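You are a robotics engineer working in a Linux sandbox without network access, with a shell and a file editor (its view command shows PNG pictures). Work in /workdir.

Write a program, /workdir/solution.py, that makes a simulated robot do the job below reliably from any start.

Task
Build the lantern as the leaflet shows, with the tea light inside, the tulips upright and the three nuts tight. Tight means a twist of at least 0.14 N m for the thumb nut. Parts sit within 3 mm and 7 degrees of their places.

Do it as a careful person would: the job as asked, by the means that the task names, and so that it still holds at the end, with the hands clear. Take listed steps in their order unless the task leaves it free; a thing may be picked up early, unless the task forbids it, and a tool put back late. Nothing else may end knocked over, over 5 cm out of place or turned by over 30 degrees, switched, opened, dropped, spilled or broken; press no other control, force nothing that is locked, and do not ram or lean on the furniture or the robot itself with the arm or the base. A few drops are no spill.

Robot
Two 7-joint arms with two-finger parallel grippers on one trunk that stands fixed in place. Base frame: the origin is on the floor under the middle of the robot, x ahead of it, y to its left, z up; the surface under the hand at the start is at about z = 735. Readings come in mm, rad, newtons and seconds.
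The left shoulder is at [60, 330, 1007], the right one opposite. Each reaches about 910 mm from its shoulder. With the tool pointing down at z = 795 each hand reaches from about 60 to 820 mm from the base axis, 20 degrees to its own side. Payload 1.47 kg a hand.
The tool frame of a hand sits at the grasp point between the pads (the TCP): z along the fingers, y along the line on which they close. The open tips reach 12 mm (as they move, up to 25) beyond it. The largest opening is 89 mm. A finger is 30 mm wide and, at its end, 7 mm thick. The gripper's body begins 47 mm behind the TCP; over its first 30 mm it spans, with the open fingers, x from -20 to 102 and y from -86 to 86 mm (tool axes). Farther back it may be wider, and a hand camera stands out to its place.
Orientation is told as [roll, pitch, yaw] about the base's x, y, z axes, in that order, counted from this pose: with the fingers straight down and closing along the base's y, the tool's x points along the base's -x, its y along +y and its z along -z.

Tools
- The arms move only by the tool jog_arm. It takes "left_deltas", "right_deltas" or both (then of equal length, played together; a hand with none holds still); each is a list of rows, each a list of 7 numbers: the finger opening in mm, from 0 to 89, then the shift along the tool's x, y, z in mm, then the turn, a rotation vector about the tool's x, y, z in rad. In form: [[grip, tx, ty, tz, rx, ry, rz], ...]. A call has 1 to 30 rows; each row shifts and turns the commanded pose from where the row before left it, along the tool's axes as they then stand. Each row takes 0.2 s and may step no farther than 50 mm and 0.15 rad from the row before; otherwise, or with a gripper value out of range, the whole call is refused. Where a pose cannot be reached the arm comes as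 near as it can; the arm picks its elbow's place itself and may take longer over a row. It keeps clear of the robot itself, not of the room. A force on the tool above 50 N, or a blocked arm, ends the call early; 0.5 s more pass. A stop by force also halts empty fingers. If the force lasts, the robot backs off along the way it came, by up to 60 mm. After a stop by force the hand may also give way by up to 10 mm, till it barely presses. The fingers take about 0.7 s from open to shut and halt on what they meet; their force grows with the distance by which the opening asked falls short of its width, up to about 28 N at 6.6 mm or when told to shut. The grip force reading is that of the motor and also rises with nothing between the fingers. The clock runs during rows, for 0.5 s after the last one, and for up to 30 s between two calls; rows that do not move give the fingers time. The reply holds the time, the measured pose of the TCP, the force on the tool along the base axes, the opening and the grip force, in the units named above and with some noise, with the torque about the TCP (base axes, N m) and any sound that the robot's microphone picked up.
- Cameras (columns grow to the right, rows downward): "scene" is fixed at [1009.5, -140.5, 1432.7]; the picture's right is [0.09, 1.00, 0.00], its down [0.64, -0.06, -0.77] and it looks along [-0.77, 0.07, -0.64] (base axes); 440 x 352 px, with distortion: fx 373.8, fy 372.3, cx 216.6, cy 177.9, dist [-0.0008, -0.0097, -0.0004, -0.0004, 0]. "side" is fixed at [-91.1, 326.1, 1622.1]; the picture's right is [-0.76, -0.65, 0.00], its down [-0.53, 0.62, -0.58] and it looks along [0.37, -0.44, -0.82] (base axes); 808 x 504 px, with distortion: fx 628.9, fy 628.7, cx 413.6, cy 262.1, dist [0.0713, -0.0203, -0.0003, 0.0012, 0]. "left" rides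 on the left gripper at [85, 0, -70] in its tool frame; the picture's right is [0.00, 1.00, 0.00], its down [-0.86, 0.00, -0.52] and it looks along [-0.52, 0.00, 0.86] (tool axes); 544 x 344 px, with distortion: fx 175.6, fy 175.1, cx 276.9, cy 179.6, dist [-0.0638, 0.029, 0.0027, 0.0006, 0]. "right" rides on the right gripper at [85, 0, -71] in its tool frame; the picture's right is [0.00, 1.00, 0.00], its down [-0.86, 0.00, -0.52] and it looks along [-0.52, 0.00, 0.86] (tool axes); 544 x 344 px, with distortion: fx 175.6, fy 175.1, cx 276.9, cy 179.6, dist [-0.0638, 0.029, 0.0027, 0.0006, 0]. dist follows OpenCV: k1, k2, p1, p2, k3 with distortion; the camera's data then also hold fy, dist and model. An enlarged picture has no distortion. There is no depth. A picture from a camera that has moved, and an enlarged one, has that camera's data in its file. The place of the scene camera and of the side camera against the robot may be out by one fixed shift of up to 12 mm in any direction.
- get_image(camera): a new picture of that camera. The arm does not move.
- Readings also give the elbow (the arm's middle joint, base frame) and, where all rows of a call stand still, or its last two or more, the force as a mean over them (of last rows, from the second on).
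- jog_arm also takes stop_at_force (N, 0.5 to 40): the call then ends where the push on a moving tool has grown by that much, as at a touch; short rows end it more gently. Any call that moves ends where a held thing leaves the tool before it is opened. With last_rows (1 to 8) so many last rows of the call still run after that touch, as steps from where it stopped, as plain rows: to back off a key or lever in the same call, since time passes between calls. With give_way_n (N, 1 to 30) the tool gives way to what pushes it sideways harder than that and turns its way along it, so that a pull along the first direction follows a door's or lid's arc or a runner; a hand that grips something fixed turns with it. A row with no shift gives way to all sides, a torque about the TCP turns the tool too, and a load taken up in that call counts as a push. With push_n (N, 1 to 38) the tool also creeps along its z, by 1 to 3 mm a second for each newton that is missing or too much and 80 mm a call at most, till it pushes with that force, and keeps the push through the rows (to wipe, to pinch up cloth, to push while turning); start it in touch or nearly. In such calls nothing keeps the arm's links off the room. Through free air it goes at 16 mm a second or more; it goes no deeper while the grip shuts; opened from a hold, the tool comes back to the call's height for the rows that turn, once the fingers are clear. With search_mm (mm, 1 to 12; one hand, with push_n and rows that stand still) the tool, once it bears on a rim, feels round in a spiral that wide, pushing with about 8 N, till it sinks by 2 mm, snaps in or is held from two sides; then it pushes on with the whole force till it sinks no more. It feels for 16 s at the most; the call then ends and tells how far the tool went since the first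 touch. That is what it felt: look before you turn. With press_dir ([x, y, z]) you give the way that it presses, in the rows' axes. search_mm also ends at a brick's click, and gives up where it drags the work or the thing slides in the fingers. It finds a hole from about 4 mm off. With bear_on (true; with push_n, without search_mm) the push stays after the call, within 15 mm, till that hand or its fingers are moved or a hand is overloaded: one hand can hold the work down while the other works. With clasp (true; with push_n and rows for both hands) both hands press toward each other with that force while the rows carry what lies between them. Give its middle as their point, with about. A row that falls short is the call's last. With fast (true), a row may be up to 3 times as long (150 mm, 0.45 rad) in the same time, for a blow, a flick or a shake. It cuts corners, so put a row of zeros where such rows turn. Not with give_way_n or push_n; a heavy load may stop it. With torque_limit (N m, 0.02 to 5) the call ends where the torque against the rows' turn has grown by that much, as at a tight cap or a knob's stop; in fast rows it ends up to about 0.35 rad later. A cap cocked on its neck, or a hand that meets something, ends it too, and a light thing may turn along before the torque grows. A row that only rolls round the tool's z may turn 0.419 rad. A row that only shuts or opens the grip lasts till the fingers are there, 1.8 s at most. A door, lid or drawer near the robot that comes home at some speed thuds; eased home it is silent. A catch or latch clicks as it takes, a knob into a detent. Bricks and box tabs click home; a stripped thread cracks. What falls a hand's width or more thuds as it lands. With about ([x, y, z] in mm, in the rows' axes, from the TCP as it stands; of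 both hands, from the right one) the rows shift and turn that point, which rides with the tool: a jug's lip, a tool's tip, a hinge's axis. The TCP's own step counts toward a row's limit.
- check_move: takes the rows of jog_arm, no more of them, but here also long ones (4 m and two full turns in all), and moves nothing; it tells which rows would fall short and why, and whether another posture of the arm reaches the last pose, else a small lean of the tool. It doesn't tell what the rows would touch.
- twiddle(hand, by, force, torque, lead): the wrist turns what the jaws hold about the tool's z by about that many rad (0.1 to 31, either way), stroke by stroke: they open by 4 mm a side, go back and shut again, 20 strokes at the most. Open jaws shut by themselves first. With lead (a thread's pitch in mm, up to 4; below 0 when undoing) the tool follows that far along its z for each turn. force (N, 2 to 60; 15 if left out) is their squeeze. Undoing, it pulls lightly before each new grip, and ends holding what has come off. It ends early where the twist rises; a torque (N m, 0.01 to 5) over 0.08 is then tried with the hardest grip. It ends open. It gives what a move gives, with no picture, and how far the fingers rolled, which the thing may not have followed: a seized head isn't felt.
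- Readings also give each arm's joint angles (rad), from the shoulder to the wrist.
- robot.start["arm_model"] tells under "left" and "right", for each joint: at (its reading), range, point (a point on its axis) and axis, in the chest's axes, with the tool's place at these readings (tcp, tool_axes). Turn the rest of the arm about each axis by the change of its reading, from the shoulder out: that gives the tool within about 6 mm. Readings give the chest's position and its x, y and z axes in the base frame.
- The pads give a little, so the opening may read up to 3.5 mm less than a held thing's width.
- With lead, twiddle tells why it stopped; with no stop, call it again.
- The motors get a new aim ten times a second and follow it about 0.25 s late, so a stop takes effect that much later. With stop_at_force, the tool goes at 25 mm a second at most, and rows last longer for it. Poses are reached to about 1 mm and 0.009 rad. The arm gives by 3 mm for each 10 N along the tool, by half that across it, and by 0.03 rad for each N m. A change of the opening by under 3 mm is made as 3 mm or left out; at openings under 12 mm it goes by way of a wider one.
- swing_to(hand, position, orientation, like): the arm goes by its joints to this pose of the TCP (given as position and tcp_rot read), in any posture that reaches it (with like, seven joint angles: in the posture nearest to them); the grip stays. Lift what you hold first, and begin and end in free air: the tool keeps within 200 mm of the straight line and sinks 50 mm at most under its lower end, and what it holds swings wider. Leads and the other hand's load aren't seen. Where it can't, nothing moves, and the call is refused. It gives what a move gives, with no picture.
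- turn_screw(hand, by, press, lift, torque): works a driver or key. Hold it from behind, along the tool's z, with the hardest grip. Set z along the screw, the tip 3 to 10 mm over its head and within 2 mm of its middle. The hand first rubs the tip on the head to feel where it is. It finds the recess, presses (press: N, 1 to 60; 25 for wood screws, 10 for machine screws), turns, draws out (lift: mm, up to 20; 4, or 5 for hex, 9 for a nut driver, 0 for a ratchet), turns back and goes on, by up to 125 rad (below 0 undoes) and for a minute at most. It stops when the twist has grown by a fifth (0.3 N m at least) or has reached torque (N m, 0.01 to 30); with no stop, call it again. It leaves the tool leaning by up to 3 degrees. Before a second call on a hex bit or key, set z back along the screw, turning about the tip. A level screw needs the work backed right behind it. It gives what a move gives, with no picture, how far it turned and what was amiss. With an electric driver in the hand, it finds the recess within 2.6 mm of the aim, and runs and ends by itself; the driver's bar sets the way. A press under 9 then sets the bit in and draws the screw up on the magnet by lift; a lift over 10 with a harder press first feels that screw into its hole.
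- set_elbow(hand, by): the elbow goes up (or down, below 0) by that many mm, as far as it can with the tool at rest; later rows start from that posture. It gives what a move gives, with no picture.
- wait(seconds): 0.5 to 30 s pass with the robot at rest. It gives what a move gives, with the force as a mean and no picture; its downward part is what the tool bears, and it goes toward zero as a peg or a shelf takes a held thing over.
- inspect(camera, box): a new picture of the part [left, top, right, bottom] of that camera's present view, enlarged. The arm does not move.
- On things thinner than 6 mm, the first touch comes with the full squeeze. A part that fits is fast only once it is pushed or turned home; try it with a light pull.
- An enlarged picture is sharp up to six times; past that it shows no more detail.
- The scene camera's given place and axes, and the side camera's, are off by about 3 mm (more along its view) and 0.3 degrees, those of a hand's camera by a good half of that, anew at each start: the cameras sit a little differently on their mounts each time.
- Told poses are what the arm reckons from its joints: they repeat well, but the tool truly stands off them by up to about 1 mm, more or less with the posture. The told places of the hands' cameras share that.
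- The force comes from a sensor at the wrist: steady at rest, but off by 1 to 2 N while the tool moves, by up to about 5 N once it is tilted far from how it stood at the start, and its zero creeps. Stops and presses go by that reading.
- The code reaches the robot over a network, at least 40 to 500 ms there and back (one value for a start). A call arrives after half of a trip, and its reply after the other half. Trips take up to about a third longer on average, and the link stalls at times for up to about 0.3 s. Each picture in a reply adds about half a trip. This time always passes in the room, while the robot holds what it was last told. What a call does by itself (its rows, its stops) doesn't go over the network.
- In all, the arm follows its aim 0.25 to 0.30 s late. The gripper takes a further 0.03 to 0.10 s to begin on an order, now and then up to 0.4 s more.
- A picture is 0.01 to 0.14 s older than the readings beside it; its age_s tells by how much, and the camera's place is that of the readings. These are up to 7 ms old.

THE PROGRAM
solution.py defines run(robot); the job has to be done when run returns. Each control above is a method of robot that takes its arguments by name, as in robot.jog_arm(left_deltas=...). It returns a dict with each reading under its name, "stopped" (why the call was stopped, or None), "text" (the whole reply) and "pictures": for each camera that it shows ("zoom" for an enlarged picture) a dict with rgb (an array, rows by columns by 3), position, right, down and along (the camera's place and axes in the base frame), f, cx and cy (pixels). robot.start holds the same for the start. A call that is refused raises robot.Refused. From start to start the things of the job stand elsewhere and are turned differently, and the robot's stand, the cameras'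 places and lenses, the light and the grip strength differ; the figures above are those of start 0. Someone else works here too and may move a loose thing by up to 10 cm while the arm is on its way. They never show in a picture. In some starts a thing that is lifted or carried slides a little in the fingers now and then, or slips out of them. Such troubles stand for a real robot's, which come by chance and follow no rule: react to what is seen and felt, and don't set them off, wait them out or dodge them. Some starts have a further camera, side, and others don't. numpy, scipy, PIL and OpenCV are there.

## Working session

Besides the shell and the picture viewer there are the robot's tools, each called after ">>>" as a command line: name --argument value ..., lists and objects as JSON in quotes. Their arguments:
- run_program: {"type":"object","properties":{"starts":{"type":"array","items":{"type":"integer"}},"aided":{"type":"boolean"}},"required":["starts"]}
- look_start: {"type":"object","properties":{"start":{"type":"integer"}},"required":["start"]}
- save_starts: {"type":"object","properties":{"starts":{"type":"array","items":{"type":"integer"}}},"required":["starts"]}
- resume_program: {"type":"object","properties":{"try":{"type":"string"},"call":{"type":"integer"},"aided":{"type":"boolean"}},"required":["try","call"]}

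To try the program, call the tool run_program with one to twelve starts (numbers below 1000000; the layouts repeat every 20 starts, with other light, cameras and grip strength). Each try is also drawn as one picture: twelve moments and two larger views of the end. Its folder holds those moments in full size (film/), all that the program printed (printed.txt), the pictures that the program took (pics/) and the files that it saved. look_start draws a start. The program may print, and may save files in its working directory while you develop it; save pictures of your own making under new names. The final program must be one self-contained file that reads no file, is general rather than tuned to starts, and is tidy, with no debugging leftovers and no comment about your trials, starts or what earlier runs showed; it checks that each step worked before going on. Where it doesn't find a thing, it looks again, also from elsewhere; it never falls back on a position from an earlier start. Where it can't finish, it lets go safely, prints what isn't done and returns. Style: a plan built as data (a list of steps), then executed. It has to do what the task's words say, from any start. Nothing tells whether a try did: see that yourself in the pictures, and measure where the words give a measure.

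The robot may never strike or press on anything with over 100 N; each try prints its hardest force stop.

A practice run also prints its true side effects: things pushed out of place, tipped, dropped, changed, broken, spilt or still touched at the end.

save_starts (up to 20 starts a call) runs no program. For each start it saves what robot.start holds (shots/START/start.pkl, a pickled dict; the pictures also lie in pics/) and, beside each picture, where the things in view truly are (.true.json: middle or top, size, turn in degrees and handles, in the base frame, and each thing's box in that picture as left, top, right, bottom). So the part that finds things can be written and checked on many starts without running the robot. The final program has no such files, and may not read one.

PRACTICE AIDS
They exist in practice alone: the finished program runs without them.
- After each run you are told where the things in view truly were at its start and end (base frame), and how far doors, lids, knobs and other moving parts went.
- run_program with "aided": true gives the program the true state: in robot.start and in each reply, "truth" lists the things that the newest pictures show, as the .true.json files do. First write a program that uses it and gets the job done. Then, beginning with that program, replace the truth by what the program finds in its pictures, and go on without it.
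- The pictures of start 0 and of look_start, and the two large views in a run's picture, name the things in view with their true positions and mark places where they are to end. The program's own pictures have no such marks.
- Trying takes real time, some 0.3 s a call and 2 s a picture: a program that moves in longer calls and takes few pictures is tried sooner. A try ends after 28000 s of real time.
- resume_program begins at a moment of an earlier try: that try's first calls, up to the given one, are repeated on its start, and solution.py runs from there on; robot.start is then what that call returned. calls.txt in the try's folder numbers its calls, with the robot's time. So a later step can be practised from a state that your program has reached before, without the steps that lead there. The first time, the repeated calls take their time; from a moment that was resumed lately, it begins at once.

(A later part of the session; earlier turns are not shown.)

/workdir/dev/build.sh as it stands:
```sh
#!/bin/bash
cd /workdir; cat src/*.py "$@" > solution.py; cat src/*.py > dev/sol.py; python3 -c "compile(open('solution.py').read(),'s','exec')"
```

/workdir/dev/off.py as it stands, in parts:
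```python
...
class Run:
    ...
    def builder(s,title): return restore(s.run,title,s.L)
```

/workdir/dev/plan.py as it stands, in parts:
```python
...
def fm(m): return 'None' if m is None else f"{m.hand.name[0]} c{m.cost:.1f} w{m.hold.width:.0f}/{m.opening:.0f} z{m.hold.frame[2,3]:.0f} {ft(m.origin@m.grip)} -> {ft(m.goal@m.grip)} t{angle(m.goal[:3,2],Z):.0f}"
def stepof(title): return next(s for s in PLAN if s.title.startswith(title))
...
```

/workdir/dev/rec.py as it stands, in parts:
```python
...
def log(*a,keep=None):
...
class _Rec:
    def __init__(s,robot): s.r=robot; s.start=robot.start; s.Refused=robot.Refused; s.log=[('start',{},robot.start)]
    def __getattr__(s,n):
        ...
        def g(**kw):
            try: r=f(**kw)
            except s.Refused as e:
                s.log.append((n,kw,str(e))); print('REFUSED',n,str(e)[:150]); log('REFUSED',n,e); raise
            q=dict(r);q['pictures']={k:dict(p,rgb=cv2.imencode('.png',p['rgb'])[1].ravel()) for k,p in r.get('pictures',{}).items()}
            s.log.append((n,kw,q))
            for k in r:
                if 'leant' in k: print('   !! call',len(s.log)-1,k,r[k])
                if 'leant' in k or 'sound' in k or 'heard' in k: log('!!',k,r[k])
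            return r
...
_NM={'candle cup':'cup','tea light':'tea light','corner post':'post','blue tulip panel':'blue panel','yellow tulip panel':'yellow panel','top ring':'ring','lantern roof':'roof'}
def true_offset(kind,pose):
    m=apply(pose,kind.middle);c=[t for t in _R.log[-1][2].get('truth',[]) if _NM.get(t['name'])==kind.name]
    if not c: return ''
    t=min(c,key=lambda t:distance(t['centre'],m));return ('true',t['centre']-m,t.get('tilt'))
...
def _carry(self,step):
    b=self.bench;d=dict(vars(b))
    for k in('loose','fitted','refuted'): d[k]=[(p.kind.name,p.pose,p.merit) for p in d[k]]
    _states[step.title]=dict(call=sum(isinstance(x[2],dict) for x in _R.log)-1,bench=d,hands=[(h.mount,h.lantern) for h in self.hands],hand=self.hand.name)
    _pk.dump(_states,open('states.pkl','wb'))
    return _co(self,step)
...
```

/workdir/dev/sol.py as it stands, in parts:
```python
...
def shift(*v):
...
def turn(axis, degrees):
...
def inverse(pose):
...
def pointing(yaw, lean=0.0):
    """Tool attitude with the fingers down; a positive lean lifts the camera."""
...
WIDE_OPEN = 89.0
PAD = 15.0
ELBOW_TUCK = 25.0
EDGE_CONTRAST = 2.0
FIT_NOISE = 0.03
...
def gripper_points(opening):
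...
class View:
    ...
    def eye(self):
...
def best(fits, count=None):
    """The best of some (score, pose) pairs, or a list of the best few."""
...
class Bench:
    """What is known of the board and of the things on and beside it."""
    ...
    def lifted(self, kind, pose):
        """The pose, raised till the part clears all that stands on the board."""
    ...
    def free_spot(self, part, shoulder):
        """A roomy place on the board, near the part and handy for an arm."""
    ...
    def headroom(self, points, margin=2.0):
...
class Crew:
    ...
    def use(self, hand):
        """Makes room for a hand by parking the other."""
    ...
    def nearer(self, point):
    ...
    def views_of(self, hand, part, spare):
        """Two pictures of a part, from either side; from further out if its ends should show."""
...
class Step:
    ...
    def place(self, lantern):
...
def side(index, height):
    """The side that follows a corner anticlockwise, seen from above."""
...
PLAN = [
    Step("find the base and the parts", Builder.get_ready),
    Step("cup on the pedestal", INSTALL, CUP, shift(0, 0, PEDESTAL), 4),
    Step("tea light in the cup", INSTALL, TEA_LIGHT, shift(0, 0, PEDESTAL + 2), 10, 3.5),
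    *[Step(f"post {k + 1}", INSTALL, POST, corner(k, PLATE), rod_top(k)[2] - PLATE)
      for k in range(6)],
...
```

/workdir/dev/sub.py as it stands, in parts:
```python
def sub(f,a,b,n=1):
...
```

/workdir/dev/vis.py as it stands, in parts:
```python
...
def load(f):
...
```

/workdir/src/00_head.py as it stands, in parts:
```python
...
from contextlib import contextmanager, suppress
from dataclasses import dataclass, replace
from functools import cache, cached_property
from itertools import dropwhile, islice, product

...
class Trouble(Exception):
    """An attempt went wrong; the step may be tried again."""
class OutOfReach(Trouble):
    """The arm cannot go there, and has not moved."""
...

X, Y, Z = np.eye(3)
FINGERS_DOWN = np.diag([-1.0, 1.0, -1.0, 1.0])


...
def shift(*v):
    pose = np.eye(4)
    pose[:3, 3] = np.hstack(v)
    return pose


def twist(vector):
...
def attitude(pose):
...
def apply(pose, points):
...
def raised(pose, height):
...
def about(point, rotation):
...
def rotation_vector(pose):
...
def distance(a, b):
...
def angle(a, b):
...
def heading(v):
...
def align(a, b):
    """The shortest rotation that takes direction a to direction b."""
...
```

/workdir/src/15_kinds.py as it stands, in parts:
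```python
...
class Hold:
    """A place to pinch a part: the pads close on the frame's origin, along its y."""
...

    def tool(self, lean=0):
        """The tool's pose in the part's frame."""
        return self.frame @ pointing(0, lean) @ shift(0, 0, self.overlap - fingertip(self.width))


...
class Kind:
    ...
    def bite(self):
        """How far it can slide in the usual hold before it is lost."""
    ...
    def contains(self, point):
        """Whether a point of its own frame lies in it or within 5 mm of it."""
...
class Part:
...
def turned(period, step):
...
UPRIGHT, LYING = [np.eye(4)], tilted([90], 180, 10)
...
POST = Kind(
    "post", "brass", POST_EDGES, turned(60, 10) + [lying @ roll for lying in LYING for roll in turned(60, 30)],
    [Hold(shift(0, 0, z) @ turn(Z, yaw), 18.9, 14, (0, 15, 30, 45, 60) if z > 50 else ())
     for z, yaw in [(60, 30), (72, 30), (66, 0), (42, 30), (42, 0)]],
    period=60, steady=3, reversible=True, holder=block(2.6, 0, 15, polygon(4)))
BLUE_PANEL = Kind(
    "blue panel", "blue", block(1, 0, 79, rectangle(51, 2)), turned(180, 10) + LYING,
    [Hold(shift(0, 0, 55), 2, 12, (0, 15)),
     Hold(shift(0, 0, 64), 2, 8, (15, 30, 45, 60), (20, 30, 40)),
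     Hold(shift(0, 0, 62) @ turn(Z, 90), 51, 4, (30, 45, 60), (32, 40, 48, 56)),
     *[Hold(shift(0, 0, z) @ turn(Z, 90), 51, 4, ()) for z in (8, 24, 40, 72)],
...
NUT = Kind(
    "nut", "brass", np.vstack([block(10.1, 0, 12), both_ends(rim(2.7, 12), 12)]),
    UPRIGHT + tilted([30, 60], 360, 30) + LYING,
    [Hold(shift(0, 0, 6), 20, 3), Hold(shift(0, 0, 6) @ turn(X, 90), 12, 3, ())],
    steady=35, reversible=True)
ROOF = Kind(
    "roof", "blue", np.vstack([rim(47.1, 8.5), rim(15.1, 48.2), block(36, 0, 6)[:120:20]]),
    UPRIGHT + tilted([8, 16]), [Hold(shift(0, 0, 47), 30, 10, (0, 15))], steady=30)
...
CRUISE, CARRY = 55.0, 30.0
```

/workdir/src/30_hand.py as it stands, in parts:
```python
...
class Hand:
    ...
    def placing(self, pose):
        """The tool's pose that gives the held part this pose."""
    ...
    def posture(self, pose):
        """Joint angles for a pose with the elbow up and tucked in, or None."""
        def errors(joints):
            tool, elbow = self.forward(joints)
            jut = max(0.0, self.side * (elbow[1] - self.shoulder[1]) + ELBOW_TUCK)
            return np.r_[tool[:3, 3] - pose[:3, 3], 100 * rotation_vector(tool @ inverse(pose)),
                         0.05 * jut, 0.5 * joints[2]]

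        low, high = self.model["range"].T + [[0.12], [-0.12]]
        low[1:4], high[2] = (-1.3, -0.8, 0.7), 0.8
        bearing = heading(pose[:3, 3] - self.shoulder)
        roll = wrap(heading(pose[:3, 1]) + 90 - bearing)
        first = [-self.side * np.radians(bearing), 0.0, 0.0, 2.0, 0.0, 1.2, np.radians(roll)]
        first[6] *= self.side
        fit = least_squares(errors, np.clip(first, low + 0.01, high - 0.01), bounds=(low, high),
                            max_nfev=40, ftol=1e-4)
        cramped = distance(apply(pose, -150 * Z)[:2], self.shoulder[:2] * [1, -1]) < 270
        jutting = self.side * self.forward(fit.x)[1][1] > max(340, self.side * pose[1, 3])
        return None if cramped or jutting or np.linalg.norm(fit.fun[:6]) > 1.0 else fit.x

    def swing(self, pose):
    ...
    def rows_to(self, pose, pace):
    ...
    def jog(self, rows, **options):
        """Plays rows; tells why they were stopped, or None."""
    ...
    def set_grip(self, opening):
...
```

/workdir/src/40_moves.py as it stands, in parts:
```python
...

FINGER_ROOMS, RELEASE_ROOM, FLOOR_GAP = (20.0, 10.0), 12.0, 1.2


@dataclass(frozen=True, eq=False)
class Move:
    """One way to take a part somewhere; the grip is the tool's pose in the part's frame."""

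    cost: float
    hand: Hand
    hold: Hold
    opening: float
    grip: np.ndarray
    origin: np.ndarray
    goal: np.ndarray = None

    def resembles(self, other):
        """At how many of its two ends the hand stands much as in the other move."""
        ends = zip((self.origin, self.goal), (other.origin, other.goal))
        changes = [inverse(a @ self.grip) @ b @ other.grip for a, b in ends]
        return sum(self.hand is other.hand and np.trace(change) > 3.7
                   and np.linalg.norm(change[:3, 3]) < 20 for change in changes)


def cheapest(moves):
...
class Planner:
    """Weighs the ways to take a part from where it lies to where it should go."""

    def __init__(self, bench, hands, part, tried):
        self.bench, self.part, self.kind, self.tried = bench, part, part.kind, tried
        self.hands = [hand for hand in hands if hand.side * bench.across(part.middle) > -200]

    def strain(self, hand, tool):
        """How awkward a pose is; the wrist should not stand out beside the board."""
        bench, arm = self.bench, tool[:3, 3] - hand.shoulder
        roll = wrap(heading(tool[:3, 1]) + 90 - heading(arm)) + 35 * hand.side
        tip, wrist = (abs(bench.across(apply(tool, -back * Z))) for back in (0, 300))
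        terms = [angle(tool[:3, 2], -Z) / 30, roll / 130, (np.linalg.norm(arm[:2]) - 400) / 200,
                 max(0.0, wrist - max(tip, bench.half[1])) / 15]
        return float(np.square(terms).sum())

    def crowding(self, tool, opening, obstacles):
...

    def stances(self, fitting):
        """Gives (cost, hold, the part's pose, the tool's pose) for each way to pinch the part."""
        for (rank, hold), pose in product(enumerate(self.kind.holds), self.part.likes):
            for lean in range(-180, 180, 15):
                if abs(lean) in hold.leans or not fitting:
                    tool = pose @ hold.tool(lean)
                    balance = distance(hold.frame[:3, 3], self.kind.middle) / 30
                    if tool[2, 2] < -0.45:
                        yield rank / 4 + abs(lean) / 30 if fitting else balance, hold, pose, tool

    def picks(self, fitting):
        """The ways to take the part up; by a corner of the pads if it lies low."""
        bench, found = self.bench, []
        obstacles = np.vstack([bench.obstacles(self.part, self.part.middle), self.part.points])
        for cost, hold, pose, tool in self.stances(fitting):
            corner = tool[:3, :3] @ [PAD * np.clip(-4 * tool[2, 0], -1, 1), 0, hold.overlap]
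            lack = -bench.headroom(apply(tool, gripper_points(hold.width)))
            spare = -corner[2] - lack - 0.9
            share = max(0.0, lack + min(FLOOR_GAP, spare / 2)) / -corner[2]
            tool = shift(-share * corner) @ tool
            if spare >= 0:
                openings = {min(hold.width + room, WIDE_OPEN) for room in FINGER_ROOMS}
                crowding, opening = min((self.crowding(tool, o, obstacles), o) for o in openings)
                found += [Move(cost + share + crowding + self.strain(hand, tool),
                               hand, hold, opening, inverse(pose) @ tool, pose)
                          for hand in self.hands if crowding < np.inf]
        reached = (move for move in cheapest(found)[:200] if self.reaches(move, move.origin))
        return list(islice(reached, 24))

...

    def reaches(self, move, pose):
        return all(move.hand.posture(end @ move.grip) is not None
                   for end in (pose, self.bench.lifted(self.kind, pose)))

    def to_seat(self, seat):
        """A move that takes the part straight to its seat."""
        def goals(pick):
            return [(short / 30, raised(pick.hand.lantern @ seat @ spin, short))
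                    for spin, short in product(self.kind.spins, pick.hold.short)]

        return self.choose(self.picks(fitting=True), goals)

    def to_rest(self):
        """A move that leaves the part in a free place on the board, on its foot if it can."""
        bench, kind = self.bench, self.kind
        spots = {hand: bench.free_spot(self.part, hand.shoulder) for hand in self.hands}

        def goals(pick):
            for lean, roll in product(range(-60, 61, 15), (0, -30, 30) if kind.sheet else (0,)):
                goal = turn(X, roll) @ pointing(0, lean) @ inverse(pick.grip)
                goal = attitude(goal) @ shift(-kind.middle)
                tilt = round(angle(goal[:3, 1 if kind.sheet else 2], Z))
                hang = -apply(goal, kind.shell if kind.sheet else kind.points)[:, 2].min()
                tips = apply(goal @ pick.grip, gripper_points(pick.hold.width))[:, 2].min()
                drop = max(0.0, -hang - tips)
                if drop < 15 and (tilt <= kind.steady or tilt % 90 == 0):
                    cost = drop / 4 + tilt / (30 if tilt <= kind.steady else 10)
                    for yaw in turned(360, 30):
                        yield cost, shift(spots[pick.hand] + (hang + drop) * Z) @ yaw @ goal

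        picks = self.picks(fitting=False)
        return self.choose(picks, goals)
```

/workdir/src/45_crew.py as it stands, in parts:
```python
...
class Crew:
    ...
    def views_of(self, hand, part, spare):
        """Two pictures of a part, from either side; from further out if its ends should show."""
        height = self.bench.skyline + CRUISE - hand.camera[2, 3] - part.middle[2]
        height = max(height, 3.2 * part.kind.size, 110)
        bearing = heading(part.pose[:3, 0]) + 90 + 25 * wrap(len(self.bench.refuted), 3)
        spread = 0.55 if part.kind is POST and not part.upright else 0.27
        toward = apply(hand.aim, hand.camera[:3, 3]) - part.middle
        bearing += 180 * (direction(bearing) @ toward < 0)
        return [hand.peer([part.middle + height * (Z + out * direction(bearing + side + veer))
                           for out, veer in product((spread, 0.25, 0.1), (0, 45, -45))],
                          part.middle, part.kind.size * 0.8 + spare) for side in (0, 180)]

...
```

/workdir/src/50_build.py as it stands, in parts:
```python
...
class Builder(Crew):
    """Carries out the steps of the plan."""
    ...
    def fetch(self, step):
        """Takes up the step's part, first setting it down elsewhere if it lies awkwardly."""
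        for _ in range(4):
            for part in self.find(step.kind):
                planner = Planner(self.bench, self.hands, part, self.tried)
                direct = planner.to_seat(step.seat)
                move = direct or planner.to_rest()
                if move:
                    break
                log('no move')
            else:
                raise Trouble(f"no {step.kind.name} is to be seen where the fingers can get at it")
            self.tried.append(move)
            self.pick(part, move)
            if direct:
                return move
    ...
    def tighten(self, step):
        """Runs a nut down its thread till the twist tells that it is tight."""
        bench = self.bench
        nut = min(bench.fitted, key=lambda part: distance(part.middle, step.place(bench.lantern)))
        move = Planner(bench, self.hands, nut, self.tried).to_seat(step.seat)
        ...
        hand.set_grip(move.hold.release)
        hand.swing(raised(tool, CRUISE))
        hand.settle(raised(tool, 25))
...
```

```bash
cd /workdir && cat > /tmp/b.py <<'E'
from plan import *
B=Run('014_start0').builder(PLAN[1].title);h=B.hands[1]
print(h.model['point'],h.model['tcp'])
for lean in (0,-30,30):
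  for z in (770,820,870,925,980):
    s=''
    for d in range(60,340,40):
        j=h.posture(shift(60+d,-330,z)@turn(Y,lean)@pointing(210));s+=f' {d}:'+('   --   ' if j is None else f'{j[1]:4.1f}/{j[3]:.1f}')
    print(lean,z,s)
import json
for s in range(20):
    T=json.load(open(glob.glob(f'shots/{s}/pics/*scene.true.json')[0]))
    T=T if isinstance(T,list) else T.get('things',T)
    print(s,[(t['name'][-4:],t['centre'][:2],t.get('tilt')) for t in T if t['name'] in('candle cup','tea light','lantern roof','top ring')])
E
dev/py /tmp/b.py | sed 's/\.0\([],]\)/\1/g' | cut -c1-170
```

```text
[[  60.  -330.     0. ]
 [  60.  -330.     0. ]
 [  30.1 -488.   244.9]
 [  72.6 -464.7  265.1]
 [ 355.  -260.2  307.1]
 [ 355.  -260.2  307.1]
 [ 412.5 -210.5  210.1]] [ 412.6 -210.5   60.3]
0 770  60:   --    100:   --    140:   --    180:   --    220:   --    260:-0.2/3.0 300:-0.1/2.9
0 820  60:   --    100:   --    140:   --    180:   --    220:-0.8/3.0 260:-0.5/3.0 300:-0.3/2.8
0 870  60:   --    100:   --    140:   --    180:   --    220:-0.9/3.0 260:-0.6/2.9 300:-0.5/2.8
0 925  60:   --    100:   --    140:   --    180:-1.2/3.0 220:-0.9/2.9 260:-0.7/2.8 300:-0.6/2.7
0 980  60:   --    100:   --    140:   --    180:-1.1/2.8 220:-1.0/2.7 260:-0.8/2.6 300:-0.6/2.5
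-30 770  60:   --    100:   --    140:   --    180:   --    220:   --    260:   --    300:   --   
-30 820  60:   --    100:   --    140:   --    180:   --    220:   --    260:   --    300:-0.4/3.0
-30 870  60:   --    100:   --    140:   --    180:   --    220:   --    260:   --    300:   --   
-30 925  60:   --    100:   --    140:   --    180:   --    220:   --    260:   --    300:-1.3/3.0
-30 980  60:   --    100:   --    140:   --    180:   --    220:   --    260:   --    300:-1.1/3.0
30 770  60:   --    100:   --    140:-0.2/2.9 180:-0.1/2.8 220: 0.0/2.7 260: 0.2/2.5 300: 0.3/2.4
30 820  60:   --    100:-0.6/3.0 140:-0.4/2.9 180:-0.3/2.8 220:-0.2/2.6 260:-0.0/2.5 300: 0.1/2.4
30 870  60:-1.2/3.0 100:-0.8/3.0 140:-0.6/2.8 180:-0.4/2.7 220:-0.3/2.6 260:-0.1/2.5 300: 0.0/2.3
30 925  60:-1.1/2.9 100:-0.9/2.8 140:-0.7/2.7 180:-0.5/2.6 220:-0.4/2.5 260:-0.2/2.4 300:-0.1/2.2
30 980  60:-1.1/2.8 100:-0.9/2.7 140:-0.7/2.6 180:-0.6/2.5 220:-0.4/2.4 260:-0.3/2.3 300:-0.2/2.1
0 [(' cup', [221, -188], 32), ('ight', [303, -31], 0), ('ring', [459, -259], 0), ('roof', [450, -404], 0)]
1 [(' cup', [234, -27], 0), ('ight', [302, 166], 0), ('ring', [430, -97], 0), ('roof', [405, -237], 0)]
2 [(' cup', [216, -36], 25), ('ight', [392, -126], 0), ('ring', [469, -269], 0), ('roof', [308, -436], 11)]
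3 [(' cup', [309, -196], 0), ('ight', [270, -91], 0), ('ring', [430, -247], 0), ('roof', [376, -409], 0)]
4 [(' cup', [430, -102], 0), ('ight', [401, 83], 0), ('ring', [604, -130], 0), ('roof', [600, -343], 0)]
5 [(' cup', [378, -61], 0), ('ight', [391, 86], 0), ('ring', [580, -147], 0), ('roof', [555, -287], 0)]
6 [(' cup', [269, 116], 28), ('ight', [337, 60], 0), ('ring', [480, -147], 0), ('roof', [461, -385], 11)]
7 [(' cup', [370, -156], 30), ('ight', [406, -31], 0), ('ring', [580, -197], 0), ('roof', [555, -337], 0)]
8 [(' cup', [290, -60], 0), ('ight', [298, 146], 0), ('ring', [480, -97], 0), ('roof', [521, -314], 18)]
9 [(' cup', [280, -152], 0), ('ight', [290, -51], 0), ('ring', [393, -186], 0), ('roof', [308, -417], 16)]
10 [(' cup', [401, -204], 0), ('ight', [405, -21], 0), ('ring', [600, -240], 0), ('roof', [455, -477], 13)]
11 [(' cup', [380, -102], 0), ('ight', [393, 1], 0), ('ring', [530, -147], 0), ('roof', [544, -328], 0)]
12 [(' cup', [218, -21], 27), ('ight', [246, 62], 0), ('ring', [430, -97], 0), ('roof', [405, -237], 0)]
13 [(' cup', [367, -143], 0), ('ight', [294, -19], 0), ('ring', [476, -214], 0), ('roof', [496, -418], 16)]
14 [(' cup', [327, 73], 0), ('ight', [398, 69], 0), ('ring', [530, -97], 0), ('roof', [581, -262], 0)]
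15 [(' cup', [303, -193], 0), ('ight', [345, -29], 0), ('ring', [480, -247], 0), ('roof', [463, -416], 0)]
16 [(' cup', [380, -152], 0), ('ight', [345, -30], 0), ('ring', [530, -197], 0), ('roof', [522, -428], 12)]
17 [(' cup', [326, 36], 0), ('ight', [381, 127], 0), ('ring', [539, -179], 0), ('roof', [351, -317], 16)]
18 [(' cup', [219, -17], 29), ('ight', [318, -133], 0), ('ring', [430, -197], 0), ('roof', [405, -337], 0)]
19 [(' cup', [363, -204], 0), ('ight', [374, -47], 0), ('ring', [558, -224], 0), ('roof', [538, -397], 0)]
```

```bash
cd /workdir && cat > /tmp/e.py <<'E'
from sub import sub
f='src/40_moves.py'
s=open(f).read()
a=s.index('    def stances(');b=s.index('    def picks(')
s=s[:a]+'''    def stances(self, fitting):
        """(cost, hold, the part's pose, the tool's pose) for each way to pinch the part."""
        found = {}
        for (rank, hold), pose in product(enumerate(self.kind.holds), self.part.likes):
            for lean in range(-180, 180, 15):
                tool = pose @ hold.tool(lean)
                if tool[2, 2] < -0.45 and (abs(lean) in hold.leans or not fitting):
                    balance = distance(hold.frame[:3, 3], self.kind.middle) / 30
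                    cost = rank / 4 + abs(lean) / 15 if fitting else balance
                    found[tuple(np.round([*tool.flat, *pose[:, 2]], 2))] = cost, hold, pose, tool
        return found.values()

'''+s[b:]
a=s.index('        reached = (move');b=s.index('    def reaches(')
s=s[:a]+'''        return cheapest(found)

    def choose(self, picks, goals):
        """The easiest move whose two ends are clear and within reach, or None."""
        choice, least = None, 40.0
        for pick in picks:
            if pick.cost >= least or not self.reaches(pick, pick.origin):
                continue
            moves = [replace(pick, goal=goal,
                             cost=pick.cost + cost + self.strain(pick.hand, goal @ pick.grip))
                     for cost, goal in goals(pick)]
            for move in cheapest(moves)[:16]:
                cost = move.cost + 1.5 * sum(map(move.resembles, self.tried))
                if cost < least:
                    obstacles = self.bench.obstacles(self.part, move.goal[:3, 3], strays=False)
                    cost += self.crowding(move.goal @ move.grip, move.hold.release, obstacles)
                if cost < least and self.reaches(move, move.goal):
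                    choice, least = replace(move, cost=cost), 0.9 * cost
        return choice

'''+s[b:]
s=s.replace('''        picks = self.picks(fitting=False)
        return self.choose(picks, goals)''','''        return self.choose(self.picks(fitting=False), goals)''')
s=s.replace("bench, arm = self.bench, tool[:3, 3] - hand.shoulder","bench, arm = self.bench, apply(tool, -WRIST * Z) - hand.shoulder")
s=s.replace("(0, 300))","(0, WRIST))").replace("(np.linalg.norm(arm[:2]) - 400) / 200","(np.linalg.norm(arm[:2]) - 430) / 200")
open(f,'w').write(s)
sub('src/00_head.py','dropwhile, islice,','dropwhile,')
sub('src/00_head.py','PAD = 15.0\n','PAD = 15.0\nWRIST = 247.0\n')
f='src/30_hand.py'
sub(f,'''        low, high = self.model["range"]''','''        cramped = distance(apply(pose, -150 * Z)[:2], self.shoulder[:2] * [1, -1]) < 270
        if cramped or not 200 < distance(apply(pose, -WRIST * Z), self.shoulder) < 730:
            return None
        low, high = self.model["range"]''')
sub(f,'''        cramped = distance(apply(pose, -150 * Z)[:2], self.shoulder[:2] * [1, -1]) < 270
        jutting''','''        jutting''')
sub(f,"cramped or jutting","jutting")
sub(f,"bearing = heading(pose[:3, 3] - self.shoulder)","bearing = heading(apply(pose, -WRIST * Z) - self.shoulder)")
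f='src/15_kinds.py'
sub(f,"Hold(shift(0, 0, 6), 20, 3)","Hold(shift(0, 0, 6), 20, 3, (0, 15, 30))")
sub(f,"    def tool(self, lean=0):","    @cache\n    def tool(self, lean=0):")
f='src/50_build.py'
s=open(f).read()
a=s.index('        bench = self.bench\n        nut = min');b=s.index('        hand.swing(raised(tool, CRUISE))')
s=s[:a]+'''        place, hold = step.place(self.bench.lantern), step.kind.holds[0]
        nut = min(self.bench.fitted, key=lambda part: distance(part.middle, place))
        hand = self.use(self.nearer(place))
        yaw = turn(Z, hand.yaw + 45 * hand.side)
        tool = raised(shift((hand.lantern @ step.seat)[:3, 3]) @ yaw @ hold.tool(), 1.5)
        hand.set_grip(hold.release)
'''+s[b:]
open(f,'w').write(s)
E
dev/py /tmp/e.py; dev/build.sh dev/rec.py; cat > dev/zone.py <<'E'
from plan import *
class Fake(Exception): pass
def eyes_ok(B,part):
    h=B.nearer(part.middle);got=[]
    def swing(pose):
        if h.posture(pose) is None: raise OutOfReach('x')
        h.aim=pose
    h.swing=swing;h.look=lambda p,r:apply(h.aim,h.camera[:3,3])
    try: a,b=B.views_of(h,part,20);return f'{h.name[0]}{angle(a-part.middle,b-part.middle):.0f}'
    except OutOfReach: return 'NOVIEW'
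def attempt(B,part,step,depth=3):
    b=B.bench;b.loose.append(part);t0=time.time();out=eyes_ok(B,part);tried=[]
    for k in range(depth):
        P=Planner(b,B.hands,part,tried);m=P.to_seat(step.seat)
        if m: out+=' DIRECT '+fm(m);break
        m=P.to_rest();out+=' rest '+fm(m)
        if not m: break
        tried.append(m);g=m.goal;kd=part.kind;up=g[:3,1 if kd.sheet else 2]
        if angle(up,Z)<=kd.steady+1: g=about(apply(g,kd.middle),align(up,Z))@g
        part.pose=raised(g,-b.headroom(apply(g,kd.edges[:,:3])))
        if part.upright and not kd.sheet: break
    b.loose.remove(part);return out+f' {time.time()-t0:.0f}s'
def lay(b,k,xy,st):
    p=shift(*xy,0)@st@shift(-k.middle);return Part(k,raised(p,-b.headroom(apply(p,k.edges[:,:3]),0)))
E
cat > /tmp/b.py <<'E'
from zone import *
B=Run('014_start0').builder('nut 1');b=B.bench;b.loose=[p for p in b.loose if p.kind is ROOF];B.hand=B.hands[1]
for xy in [(210,-150),(210,-240),(210,-330),(210,-420),(221,-474),(260,-330),(330,-467),(500,-467)]:
    st=np.eye(4) if sys.argv[1]=='0' else turn(Z,90*(xy[1]>-450))@turn(X,90)
    print(xy,attempt(B,lay(b,NUT,xy,st),stepof('nut 1')),flush=True)
E
(dev/py /tmp/b.py 0 > /tmp/o1 2>&1 &  dev/py /tmp/b.py 1 > /tmp/o2 2>&1; wait); cat /tmp/o1 /tmp/o2
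```

```text
Traceback (most recent call last):
  File "/tmp/b.py", line 5, in <module>
    print(xy,attempt(B,lay(b,NUT,xy,st),stepof('nut 1')),flush=True)
             ~~~~~~~^^^^^^^^^^^^^^^^^^^^^^^^^^^^^^^^^^^^
  File "/workdir/dev/zone.py", line 16, in attempt
    m=P.to_rest();out+=' rest '+fm(m)
  File "/workdir/dev/sol.py", line 1304, in to_rest
    return self.choose(self.picks(fitting=False), goals)
                       ~~~~~~~~~~^^^^^^^^^^^^^^^
  File "/workdir/dev/sol.py", line 1251, in picks
    found += [Move(cost + share + crowding + self.strain(hand, tool),
                                             ~~~~~~~~~~~^^^^^^^^^^^^
  File "/workdir/dev/sol.py", line 1214, in strain
    bench, arm = self.bench, apply(tool, -WRIST * Z) - hand.shoulder
                                          ^^^^^
NameError: name 'WRIST' is not defined
Traceback (most recent call last):
  File "/tmp/b.py", line 5, in <module>
    print(xy,attempt(B,lay(b,NUT,xy,st),stepof('nut 1')),flush=True)
             ~~~~~~~^^^^^^^^^^^^^^^^^^^^^^^^^^^^^^^^^^^^
  File "/workdir/dev/zone.py", line 16, in attempt
    m=P.to_rest();out+=' rest '+fm(m)
  File "/workdir/dev/sol.py", line 1304, in to_rest
    return self.choose(self.picks(fitting=False), goals)
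                       ~~~~~~~~~~^^^^^^^^^^^^^^^
  File "/workdir/dev/sol.py", line 1251, in picks
    found += [Move(cost + share + crowding + self.strain(hand, tool),
                                             ~~~~~~~~~~~^^^^^^^^^^^^
  File "/workdir/dev/sol.py", line 1214, in strain
    bench, arm = self.bench, apply(tool, -WRIST * Z) - hand.shoulder
                                          ^^^^^
NameError: name 'WRIST' is not definedTraceback (most recent call last):
  File "/tmp/e.py", line 46, in <module>
    sub('src/00_head.py','PAD = 15.0\n','PAD = 15.0\nWRIST = 247.0\n')
    ~~~^^^^^^^^^^^^^^^^^^^^^^^^^^^^^^^^^^^^^^^^^^^^^^^^^^^^^^^^^^^^^^^
  File "/workdir/dev/sub.py", line 2, in sub
    s=open(f).read(); assert a in s,(f,a); open(f,'w').write(s.replace(a,b) if n==0 else s.replace(a,b,n))
                             ^^^^^^
AssertionError: ('src/00_head.py', 'PAD = 15.0\n')
```

```bash
cd /workdir && (echo "from sub import sub"; tail -n +46 /tmp/e.py | sed '1s/00_head/10_parts/') > /tmp/e2.py && dev/py /tmp/e2.py && dev/build.sh dev/rec.py && (dev/py /tmp/b.py 0 > /tmp/o1 2>&1 &  dev/py /tmp/b.py 1 > /tmp/o2 2>&1; wait); tail -n 9 /tmp/o1 /tmp/o2
```

```text
==> /tmp/o1 <==
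(210, -150) r30 rest None 1s
(210, -240) r30 rest r c6.0 w20/40 z6 [ 218. -240.  768.] y0 l45 -> [ 383. -227.  784.] y270 l15 t30 2s
(210, -330) r30 rest None 1s
(210, -420) r30 rest r c7.5 w20/40 z6 [ 218. -420.  768.] y0 l45 -> [ 383. -287.  784.] y270 l15 t30 1s
(221, -474) r30 DIRECT r c5.9 w20/40 z6 [ 225. -470.  765.] y225 l30 -> [416.  13. 889.] y330 l30 t0 1s
(260, -330) r30 DIRECT r c2.9 w20/40 z6 [ 262. -330.  776.] y195 l15 -> [420.  12. 888.] y315 l15 t0 2s
(330, -467) r30 rest r c6.6 w20/40 z6 [ 330. -459.  768.] y90 l45 -> [ 383. -287.  784.] y270 l15 t30 1s
(500, -467) r30 rest None 1s

==> /tmp/o2 <==
(210, -150) r30 rest r c5.8 w20/40 z6 [ 212. -150.  772.] y180 l30 -> [ 394. -253.  776.] y300 l30 t30 2s
(210, -240) r30 DIRECT l c12.2 w20/40 z6 [ 225. -240.  768.] y360 l60 -> [399.  -2. 881.] y30 l30 t0 0s
(210, -330) r30 rest r c6.0 w20/40 z6 [ 212. -330.  772.] y180 l30 -> [ 383. -316.  776.] y270 l30 t30 1s
(210, -420) r30 rest r c5.8 w20/40 z6 [ 212. -420.  772.] y180 l30 -> [ 383. -316.  776.] y270 l30 t30 1s
(221, -474) r30 rest r c7.5 w20/30 z6 [ 227. -469.  768.] y270 l33 -> [ 383. -312.  776.] y270 l30 t30 2s
(260, -330) r30 DIRECT r c11.0 w20/40 z6 [ 275. -324.  779.] y360 l61 -> [399.  17. 880.] y345 l30 t0 0s
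(330, -467) r30 DIRECT r c10.4 w20/40 z6 [ 330. -452.  768.] y90 l60 -> [398.  17. 880.] y345 l30 t0 0s
(500, -467) r30 rest r c7.4 w20/40 z6 [ 500. -470.  770.] y270 l15 -> [ 411. -294.  775.] y240 l45 t30 2s
```

```bash
cd /workdir && cat > /tmp/e.py <<'E'
from sub import sub
f='src/40_moves.py'
s=open(f).read()
a=s.index('    def picks(');b=s.index('    def choose(')
s=s[:a]+'''    def off_floor(self, hold, tool):
        """Gives (cost, pose) for the tool, shifted till its tips clear the floor and still bite."""
        low = np.clip(-4 * tool[2, 0], -1, 1)
        for aside in (0, -7, 7):
            pose = tool @ shift(aside, 0, 0)
            corner = pose[:3, :3] @ [PAD * low + aside * abs(low), 0, hold.overlap]
            lack = -self.bench.headroom(apply(pose, gripper_points(hold.width)))
            spare = -corner[2] - lack - 0.9
            share = max(0.0, lack + min(FLOOR_GAP, spare / 2)) / -corner[2]
            if spare >= 0:
                yield share + abs(aside) / 10, shift(-share * corner) @ pose

    def picks(self, fitting):
        """The ways to take the part up, the easiest first."""
        obstacles = np.vstack([self.bench.obstacles(self.part, self.part.middle), self.part.points])
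        found = []
        for cost, hold, pose, centred in self.stances(fitting):
            for room, (extra, tool) in product(FINGER_ROOMS, self.off_floor(hold, centred)):
                opening = min(hold.width + room, WIDE_OPEN)
                extra += self.crowding(tool, opening, obstacles)
                if extra < np.inf:
                    found += [Move(cost + extra + self.strain(hand, tool), hand, hold, opening,
                                   inverse(pose) @ tool, pose) for hand in self.hands]
                if extra < 1.5:
                    break
        return cheapest(found)

'''+s[b:]
s=s.replace('''    def to_seat(''','''    def best(self, seat):
        """The better of going straight to the seat and of taking a new grip first, or None."""
        direct = self.to_seat(seat)
        moves = [direct] if direct and direct.cost < 5 else [direct, self.to_rest()]
        return next(iter(cheapest(filter(None, moves))), None)

    def to_seat(''')
s=s.replace("    goal: np.ndarray = None\n","    fitting: bool\n    goal: np.ndarray = None\n").replace("inverse(pose) @ tool, pose) for hand","inverse(pose) @ tool, pose, fitting) for hand")
s=s.replace("cost = drop / 4 + tilt / (30 if tilt <= kind.steady else 10)","cost = 3 + 10 * kind.sheet + drop / 4 + tilt / (30 if tilt < 90 else 10)")
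open(f,'w').write(s)
f='src/15_kinds.py'
sub(f,"[lying @ roll for lying in LYING for roll in turned(60, 30)]","LYING")
sub(f,"(0, 15, 30, 45, 60) if z > 50","(0, 15) if z > 50")
f='src/45_crew.py'
sub(f,"        spread = 0.55 if part.kind is POST and not part.upright else 0.27\n","")
sub(f,"(spread, 0.25, 0.1)","(0.27, 0.12)")
sub(f,"from either side; from further out if its ends should show.","from either side.")
f='src/50_build.py'
sub(f,'''                planner = Planner(self.bench, self.hands, part, self.tried)
                direct = planner.to_seat(step.seat)
                move = direct or planner.to_rest()
''','''                move = Planner(self.bench, self.hands, part, self.tried).best(step.seat)
''')
sub(f,"if direct:","if move.fitting:")
sub('dev/zone.py',"""m=P.to_seat(step.seat)
        if m: out+=' DIRECT '+fm(m);break
        m=P.to_rest();out""","""m=P.best(step.seat)
        if m and m.fitting: out+=' DIRECT '+fm(m);break
        out""")
E
dev/py /tmp/e.py && dev/build.sh dev/rec.py && cat > /tmp/c.py <<'E'
from zone import *
rng=np.random.default_rng(0)
for run,title,k in (('014_start7','post 2',POST),('014_start0','blue panel 1',BLUE_PANEL),('014_start7','blue panel 3',BLUE_PANEL)):
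    B=Run(run).builder(title);b=B.bench;B.hand=B.hands[0]
    b.holders+=[p.holder for p in b.loose if p.kind is k];b.loose=[p for p in b.loose if p.kind is not k and p.merit>.25];n=0
    while n<7:
        xy=apply(b.board,[rng.uniform(-140,130),rng.uniform(20,360),0])[:2];yaw=rng.uniform(0,360)
        part=lay(b,k,xy,turn(Z,yaw)@turn(X,90))
        if any(k.contains(q) for q in apply(inverse(part.pose),b.obstacles(part,part.middle))[::1] if np.linalg.norm(q-k.middle)<55): continue
        n+=1;print(k.name[:4],xy.round(),round(yaw),attempt(B,part,stepof(title)),flush=True)
E
(dev/py /tmp/b.py 0 > /tmp/o1 2>&1 &  dev/py /tmp/c.py > /tmp/o2 2>&1; wait); tail -n 22 /tmp/o1 /tmp/o2 | sed 's/\. / /g; s/  */ /g'
```

```text
Still running in the background as job /tmp/bash_jobs.1000/69bec3b57368 (pid 4301).
```

```bash
kill -- -$(cat /tmp/bash_jobs.1000/69bec3b57368/pid); tail -n 22 /tmp/o1 /tmp/o2 | sed 's/\. / /g; s/  */ /g'
```

```text
==> /tmp/o1 <==
(210, -150) r30 DIRECT r c3.7 w20/40 z6 [ 209 -150 764.] y180 l15 -> [421 10 888.] y300 l15 t0 1s
(210, -240) r30 DIRECT r c4.0 w20/40 z6 [ 209 -240 764.] y180 l15 -> [421 10 888.] y300 l15 t0 0s
(210, -330) r30 DIRECT r c6.3 w20/40 z6 [ 213 -330 765.] y180 l30 -> [418 13 889.] y330 l30 t0 3s
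(210, -420) r30 DIRECT r c6.2 w20/40 z6 [ 213 -420 765.] y180 l30 -> [418 13 889.] y330 l30 t0 3s
(221, -474) r30 DIRECT r c3.7 w20/40 z6 [ 220 -475 764.] y210 l15 -> [421 10 888.] y300 l15 t0 1s
(260, -330) r30 DIRECT r c2.9 w20/40 z6 [ 262 -330 776.] y195 l15 -> [420 12 888.] y315 l15 t0 2s
(330, -467) r30 DIRECT r c1.9 w20/40 z6 [ 330 -474 763.] y270 l0 -> [419 4 887.] y255 l0 t0 0s
(500, -467) r30 DIRECT r c1.4 w20/40 z6 [ 500 -474 763.] y270 l0 -> [419 4 887.] y255 l0 t0 0s

==> /tmp/o2 <==
post [394 295.] 329 l30 rest l c10.2 w19/39 z72 [377 268 777.] y59 l30 -> [424 -72 821.] y90 l60 t0 6s
post [470 162.] 10 l30 rest l c13.8 w19/39 z60 [473 144 773.] y100 l0 -> [ 424 -111 773.] y90 l0 t90 rest r c9.0 w19/39 z42 [424 -91 777.] y270 l30 -> [ 444 -134 791.] y270 l60 t0 24s
post [555 149.] 359 l30 rest l c15.4 w19/39 z42 [555 149 773.] y269 l0 -> [ 444 -113 773.] y90 l0 t90 rest r c8.4 w19/39 z42 [ 444 -121 776.] y270 l45 -> [434 -96 796.] y300 l45 t0 15s
post [550 133.] 141 l30 rest l c14.7 w19/39 z60 [561 147 773.] y51 l0 -> [435 -98 773.] y120 l0 t90 rest r c8.9 w19/39 z42 [ 443 -112 777.] y300 l30 -> [ 444 -134 791.] y270 l60 t0 19s
post [480 69.] 162 l30 rest l c10.9 w19/39 z60 [486 88 777.] y72 l30 -> [ 423 -113 813.] y0 l60 t0 11s
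post [508 343.] 180 l30 rest l c16.5 w19/39 z72 [508 380 773.] y90 l0 -> [405 -61 773.] y120 l0 t90 rest r c8.9 w19/39 z42 [423 -92 777.] y300 l30 -> [ 444 -134 791.] y270 l60 t0 15s
post [523 198.] 283 l30 rest l c15.0 w19/39 z72 [494 192 773.] y13 l0 -> [ 429 -139 773.] y60 l0 t90 rest r c8.7 w19/39 z42 [ 440 -120 776.] y240 l45 -> [434 -96 796.] y300 l45 t0 16s
blue [237 214.] 6 l30 rest l c18.0 w51/61 z40 [237 221 772.] y96 l15 -> [277 8 772.] y90 l15 t90 DIRECT r c13.6 w51/61 z62 [277 -27 773.] y270 l45 -> [342 -51 889.] y360 l45 t0 83s
blue [233 94.] 28 l30 rest l c14.7 w51/71 z40 [233 94 769.] y118 l0 -> [277 1 769.] y90 l0 t90 DIRECT r c13.6 w51/61 z62 [277 -27 773.] y270 l45 -> [342 -51 889.] y360 l45 t0 121s
blue [246 99.] 155 l30 rest r c15.3 w51/71 z62 [256 120 769.] y245 l0 -> [277 24 769.] y270 l0 t90 DIRECT l c12.2 w51/71 z62 [277 30 773.] y90 l45 -> [340 -52 882.] y360 l45 t0 121s
blue [314 62.] 311 l30 DIRECT l c13.8 w51/71 z62 [287 39 771.] y221 l60 -> [343 -52 888.] y360 l30 t0 33s
```

```bash
cd /workdir && cat > /tmp/e.py <<'E'
from sub import sub
f='src/00_head.py'
sub(f,'''    pose = np.eye(4)
    pose[:3, 3] = np.hstack(v)''','''    pose = STILL.copy()
    pose[:3, 3] = np.hstack(v) if len(v) > 1 else v[0]''')
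sub(f,'''    pose = np.eye(4)
    pose[:3, :3] = Rotation.from_rotvec(vector).as_matrix()''','''    pose = STILL.copy()
    pose[:3, :3] = cv2.Rodrigues(np.asarray(vector, float))[0]''')
sub(f,"X, Y, Z = np.eye(3)\n","X, Y, Z = np.eye(3)\nSTILL = np.eye(4)\n")
for g in('src/15_kinds.py','src/20_vision.py','src/30_hand.py'): sub(g,'np.eye(4)','STILL',0)
f='src/40_moves.py'
sub(f,'''    def choose(self, picks, goals):
        """The easiest move whose two ends are clear and within reach, or None."""
        choice, least = None, 40.0
''','''    def choose(self, picks, goals, least):
        """The easiest move under a cost whose two ends are clear and within reach, or None."""
        choice = None
''')
sub(f,'''        direct = self.to_seat(seat)
        moves = [direct] if direct and direct.cost < 5 else [direct, self.to_rest()]
        return next(iter(cheapest(filter(None, moves))), None)
''','''        direct = self.to_seat(seat)
        gain = direct.cost - (20 if self.kind.sheet else 4) if direct else HOPELESS
        return gain > 1 and self.to_rest(gain) or direct
''')
sub(f,"fitting=True), goals)","fitting=True), goals, HOPELESS)")
sub(f,"fitting=False), goals)","fitting=False), goals, least)")
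sub(f,"def to_rest(self)","def to_rest(self, least)")
sub(f,"cost = 3 + 10 * kind.sheet + drop","cost = drop")
sub(f,"12.0, 1.2\n","12.0, 1.2\nHOPELESS = 35.0\n")
sub(f,"pick.cost >= least or","pick.cost + 0.3 >= least or")
E
dev/py /tmp/e.py && dev/build.sh dev/rec.py && sed -i "s/^for run,title,k in (\(.*\)):$/for run,title,k in [(\1)[int(sys.argv[1])]]:/" /tmp/c.py && (timeout 400 dev/py /tmp/c.py 1 > /tmp/o1 2>&1 &  timeout 400 dev/py /tmp/c.py 2 > /tmp/o2 2>&1; wait); tail -n 22 /tmp/o1 /tmp/o2 | sed 's/\. / /g; s/  */ /g'
```

```text
==> /tmp/o1 <==
blue [234 246.] 329 l30 rest l c23.3 w79/89 z40 [227 251 765.] y149 l15 -> [281 9 765.] y60 l15 t90 DIRECT r c12.9 w51/71 z62 [253 16 773.] y150 l45 -> [342 -51 889.] y360 l45 t0 8s
blue [321 21.] 162 l30 DIRECT l c14.3 w51/71 z62 [328 42 774.] y72 l30 -> [340 -52 867.] y360 l60 t0 0s
blue [340 38.] 33 l30 rest l c4.3 w51/71 z40 [340 37 774.] y123 l30 -> [277 -7 782.] y90 l15 t105 DIRECT r c13.6 w51/61 z62 [277 -27 773.] y270 l45 -> [342 -51 889.] y360 l45 t0 7s
blue [348 295.] 180 l30 rest l c4.1 w79/89 z40 [337 295 762.] y180 l0 -> [277 12 762.] y90 l0 t90 rest r c2.7 w79/89 z40 [277 19 762.] y270 l0 -> [277 19 762.] y270 l0 t90 rest l c3.5 w79/89 z40 [277 19 762.] y90 l0 -> [289 8 773.] y30 l15 t90 12s
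blue [237 214.] 6 l30 rest l c4.0 w51/61 z40 [237 221 772.] y96 l15 -> [280 7 772.] y60 l15 t90 DIRECT r c15.1 w51/71 z62 [266 -17 774.] y240 l30 -> [341 -51 874.] y360 l60 t0 2s
blue [233 94.] 28 l30 DIRECT l c16.5 w51/71 z62 [243 75 774.] y118 l30 -> [340 -52 867.] y180 l60 t0 1s
blue [246 99.] 155 l30 DIRECT l c15.9 w51/71 z62 [255 119 774.] y65 l30 -> [340 -52 867.] y360 l60 t0 1s

==> /tmp/o2 <==
blue [394 295.] 329 l30 DIRECT l c12.8 w51/71 z62 [376 265 771.] y239 l60 -> [586 25 888.] y60 l30 t0 2s
blue [480 69.] 162 l30 DIRECT l c17.3 w51/61 z62 [486 90 774.] y72 l30 -> [610 67 875.] y240 l60 t0 1s
blue [482 165.] 348 l30 rest l c3.6 w51/61 z8 [489 195 769.] y78 l0 -> [412 -82 769.] y120 l0 t90 DIRECT r c14.4 w51/71 z62 [ 442 -134 773.] y300 l45 -> [585 23 881.] y60 l45 t0 4s
blue [409 42.] 313 l30 DIRECT l c12.6 w51/71 z62 [384 19 771.] y223 l60 -> [586 25 888.] y60 l30 t0 1s
blue [484 76.] 141 l30 rest r c3.9 w79/89 z40 [470 88 762.] y321 l0 -> [428 -91 762.] y270 l0 t90 rest r c1.3 w51/71 z40 [ 428 -109 769.] y180 l0 -> [ 428 -109 769.] y180 l0 t90 rest l c2.2 w51/71 z40 [ 428 -109 769.] y180 l0 -> [ 428 -110 769.] y90 l0 t90 7s
blue [396 74.] 318 l30 DIRECT l c12.7 w51/71 z62 [372 48 771.] y228 l60 -> [586 25 888.] y60 l30 t0 1s
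blue [458 43.] 6 l30 rest l c3.9 w51/71 z8 [455 73 774.] y96 l30 -> [416 -90 791.] y120 l15 t105 DIRECT r c14.4 w51/71 z62 [ 442 -134 773.] y300 l45 -> [585 23 881.] y60 l45 t0 3s
```

```bash
cd /workdir && cat > /tmp/e.py <<'E'
from sub import sub
f='src/40_moves.py'
s=open(f).read()
a=s.index('    def best(')
s=s[:a]+'''    def best(self):
        """The better of going straight to the seat and of taking a new grip first, or None."""
        direct = self.to_seat()
        gain = direct.cost - (20 if self.kind.sheet else 4) if direct else HOPELESS
        return (self.to_rest(gain) if gain > 1 else None) or direct

    def to_seat(self):
        """A move that takes the part straight to its seat."""
        def goals(pick):
            return [(short / 30, raised(pick.hand.lantern @ self.seat @ spin, short))
                    for spin, short in product(self.kind.spins, pick.hold.short)]

        return self.choose(self.picks(fitting=True), goals, HOPELESS)

    def outlook(self, spot, bearing):
        """How hard a sheet will be to fit once it lies flat there, its top that way."""
        pose = shift(spot + Z) @ turn(Z, bearing + 90) @ turn(X, 90) @ shift(-self.kind.middle)
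        bench = copy(self.bench)
        bench.loose = [part for part in bench.loose if part is not self.part]
        move = Planner(bench, self.crew, Part(self.kind, pose), self.seat, self.tried).to_seat()
        return max(0.0, move.cost - 12) if move else 10

    def to_rest(self, least):
        """A move that leaves the part in a free place on the board, on its foot if it can."""
        kind = self.kind
        nearer = min(self.crew, key=lambda hand: distance(hand.shoulder, self.part.middle))
        spot = self.bench.free_spot(self.part, nearer.shoulder)
        outlooks = [self.outlook(spot, bearing) if kind.sheet else 0 for bearing in range(0, 360, 30)]

        def goals(pick):
            for lean, roll in product(range(-60, 61, 15), (0, -30, 30) if kind.sheet else (0,)):
                stance = turn(X, roll) @ pointing(0, lean) @ inverse(pick.grip)
                stance = attitude(stance) @ shift(-kind.middle)
                tilt = round(angle(stance[:3, 1 if kind.sheet else 2], Z))
                hang = -apply(stance, kind.edges[:, :3])[:, 2].min()
                tips = -apply(stance @ pick.grip, gripper_points(pick.hold.width))[:, 2].min()
                drop = max(0.0, tips - hang)
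                if drop < 15 and (tilt <= kind.steady or tilt % 90 == 0):
                    cost = drop / 4 + tilt / (30 if tilt < 90 else 10)
                    for yaw in turned(360, 30):
                        goal = shift(spot + (hang + drop) * Z) @ yaw @ stance
                        yield cost + outlooks[round(heading(goal[:3, 2]) / 30)], goal

        return self.choose(self.picks(fitting=False), goals, least)


'''
s=s.replace('''    def __init__(self, bench, hands, part, tried):
        self.bench, self.part, self.kind, self.tried = bench, part, part.kind, tried
        self.hands = [hand for hand in hands if''','''    def __init__(self, bench, crew, part, seat, tried):
        self.bench, self.crew, self.tried = bench, crew, tried
        self.part, self.kind, self.seat = part, part.kind, seat
        self.hands = [hand for hand in crew if''')
open(f,'w').write(s)
sub('src/50_build.py','part, self.tried).best(step.seat)','part, step.seat, self.tried).best()')
sub('src/00_head.py','from dataclasses','from copy import copy\nfrom dataclasses')
sub('dev/zone.py','part,tried);m=P.best(step.seat)','part,step.seat,tried);m=P.best()')
sub('dev/rec.py',"""    b=self.bench;d=dict(vars(b))
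""","""    globals()['_B']=self;globals()['_step']=step
    if not self.hand: return _co(self,step)
    b=self.bench;d=dict(vars(b));d['holders']=list(d['holders'])
""")
sub('dev/rec.py',"if _NM.get(t['name'])==kind.name]","if _NM.get(t['name'])==kind.name and distance(t['centre'],m)<60]")
sub('dev/rec.py'," print('REFUSED',n,str(e)[:150]);","")
E
dev/py /tmp/e.py; cat > dev/drop.py <<'E'
# ---- dev: deliberate releases in mid-carry, to practise the recovery
_rng=np.random.default_rng();_bring=Builder.bring;_dropped=set()
def _bring2(self,hand,goal):
    kind=hand.load.part.kind
    if _step.title in _dropped or not DROP(_step,_rng): return _bring(self,hand,goal)
    _dropped.add(_step.title)
    a=hand.placing(self.bench.lifted(kind,hand.aim@hand.load.held));hand.move(a)
    b=hand.placing(self.bench.lifted(kind,goal));f=_rng.uniform(.05,.85)
    c=shift(a[:3,3]+f*(b-a)[:3,3])@twist(np.clip(f*rotation_vector(b@inverse(a)),-.6,.6))@attitude(a)
    rows=hand.rows_to(c,35);load,hand.load=hand.load,None;hand.grip=min(89,load.width+25)
    for r in rows[-2:]: r[0]=hand.grip
    hand.jog(rows);log('INJECTED DROP',f,hand.pose)
    raise Trouble('injected drop')
Builder.bring=_bring2
E
echo "DROP=lambda s,r: s.title in('post 2','post 5','blue panel 2','yellow panel 3','nut 1 on its rod')" > /tmp/d.py; dev/build.sh dev/rec.py dev/drop.py /tmp/d.py; timeout 200 dev/py /tmp/c.py 2 | sed 's/\. / /g; s/  */ /g' | grep rest
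```

```text
blue [482 165.] 348 l30 rest l c4.8 w51/61 z8 [489 195 769.] y78 l0 -> [ 453 -109 787.] y0 l15 t105 DIRECT l c12.0 w51/71 z62 [ 393 -109 771.] y180 l60 -> [586 25 888.] y60 l30 t0 20s
blue [484 76.] 141 l30 rest r c5.3 w79/89 z40 [470 88 762.] y321 l0 -> [ 428 -127 762.] y90 l0 t90 DIRECT l c12.0 w51/71 z62 [ 393 -109 771.] y180 l60 -> [586 25 888.] y60 l30 t0 17s
blue [458 43.] 6 l30 rest l c5.2 w51/71 z8 [455 73 774.] y96 l30 -> [ 441 -109 805.] y0 l0 t120 DIRECT l c12.0 w51/71 z62 [ 393 -109 771.] y180 l60 -> [586 25 888.] y60 l30 t0 20s
```

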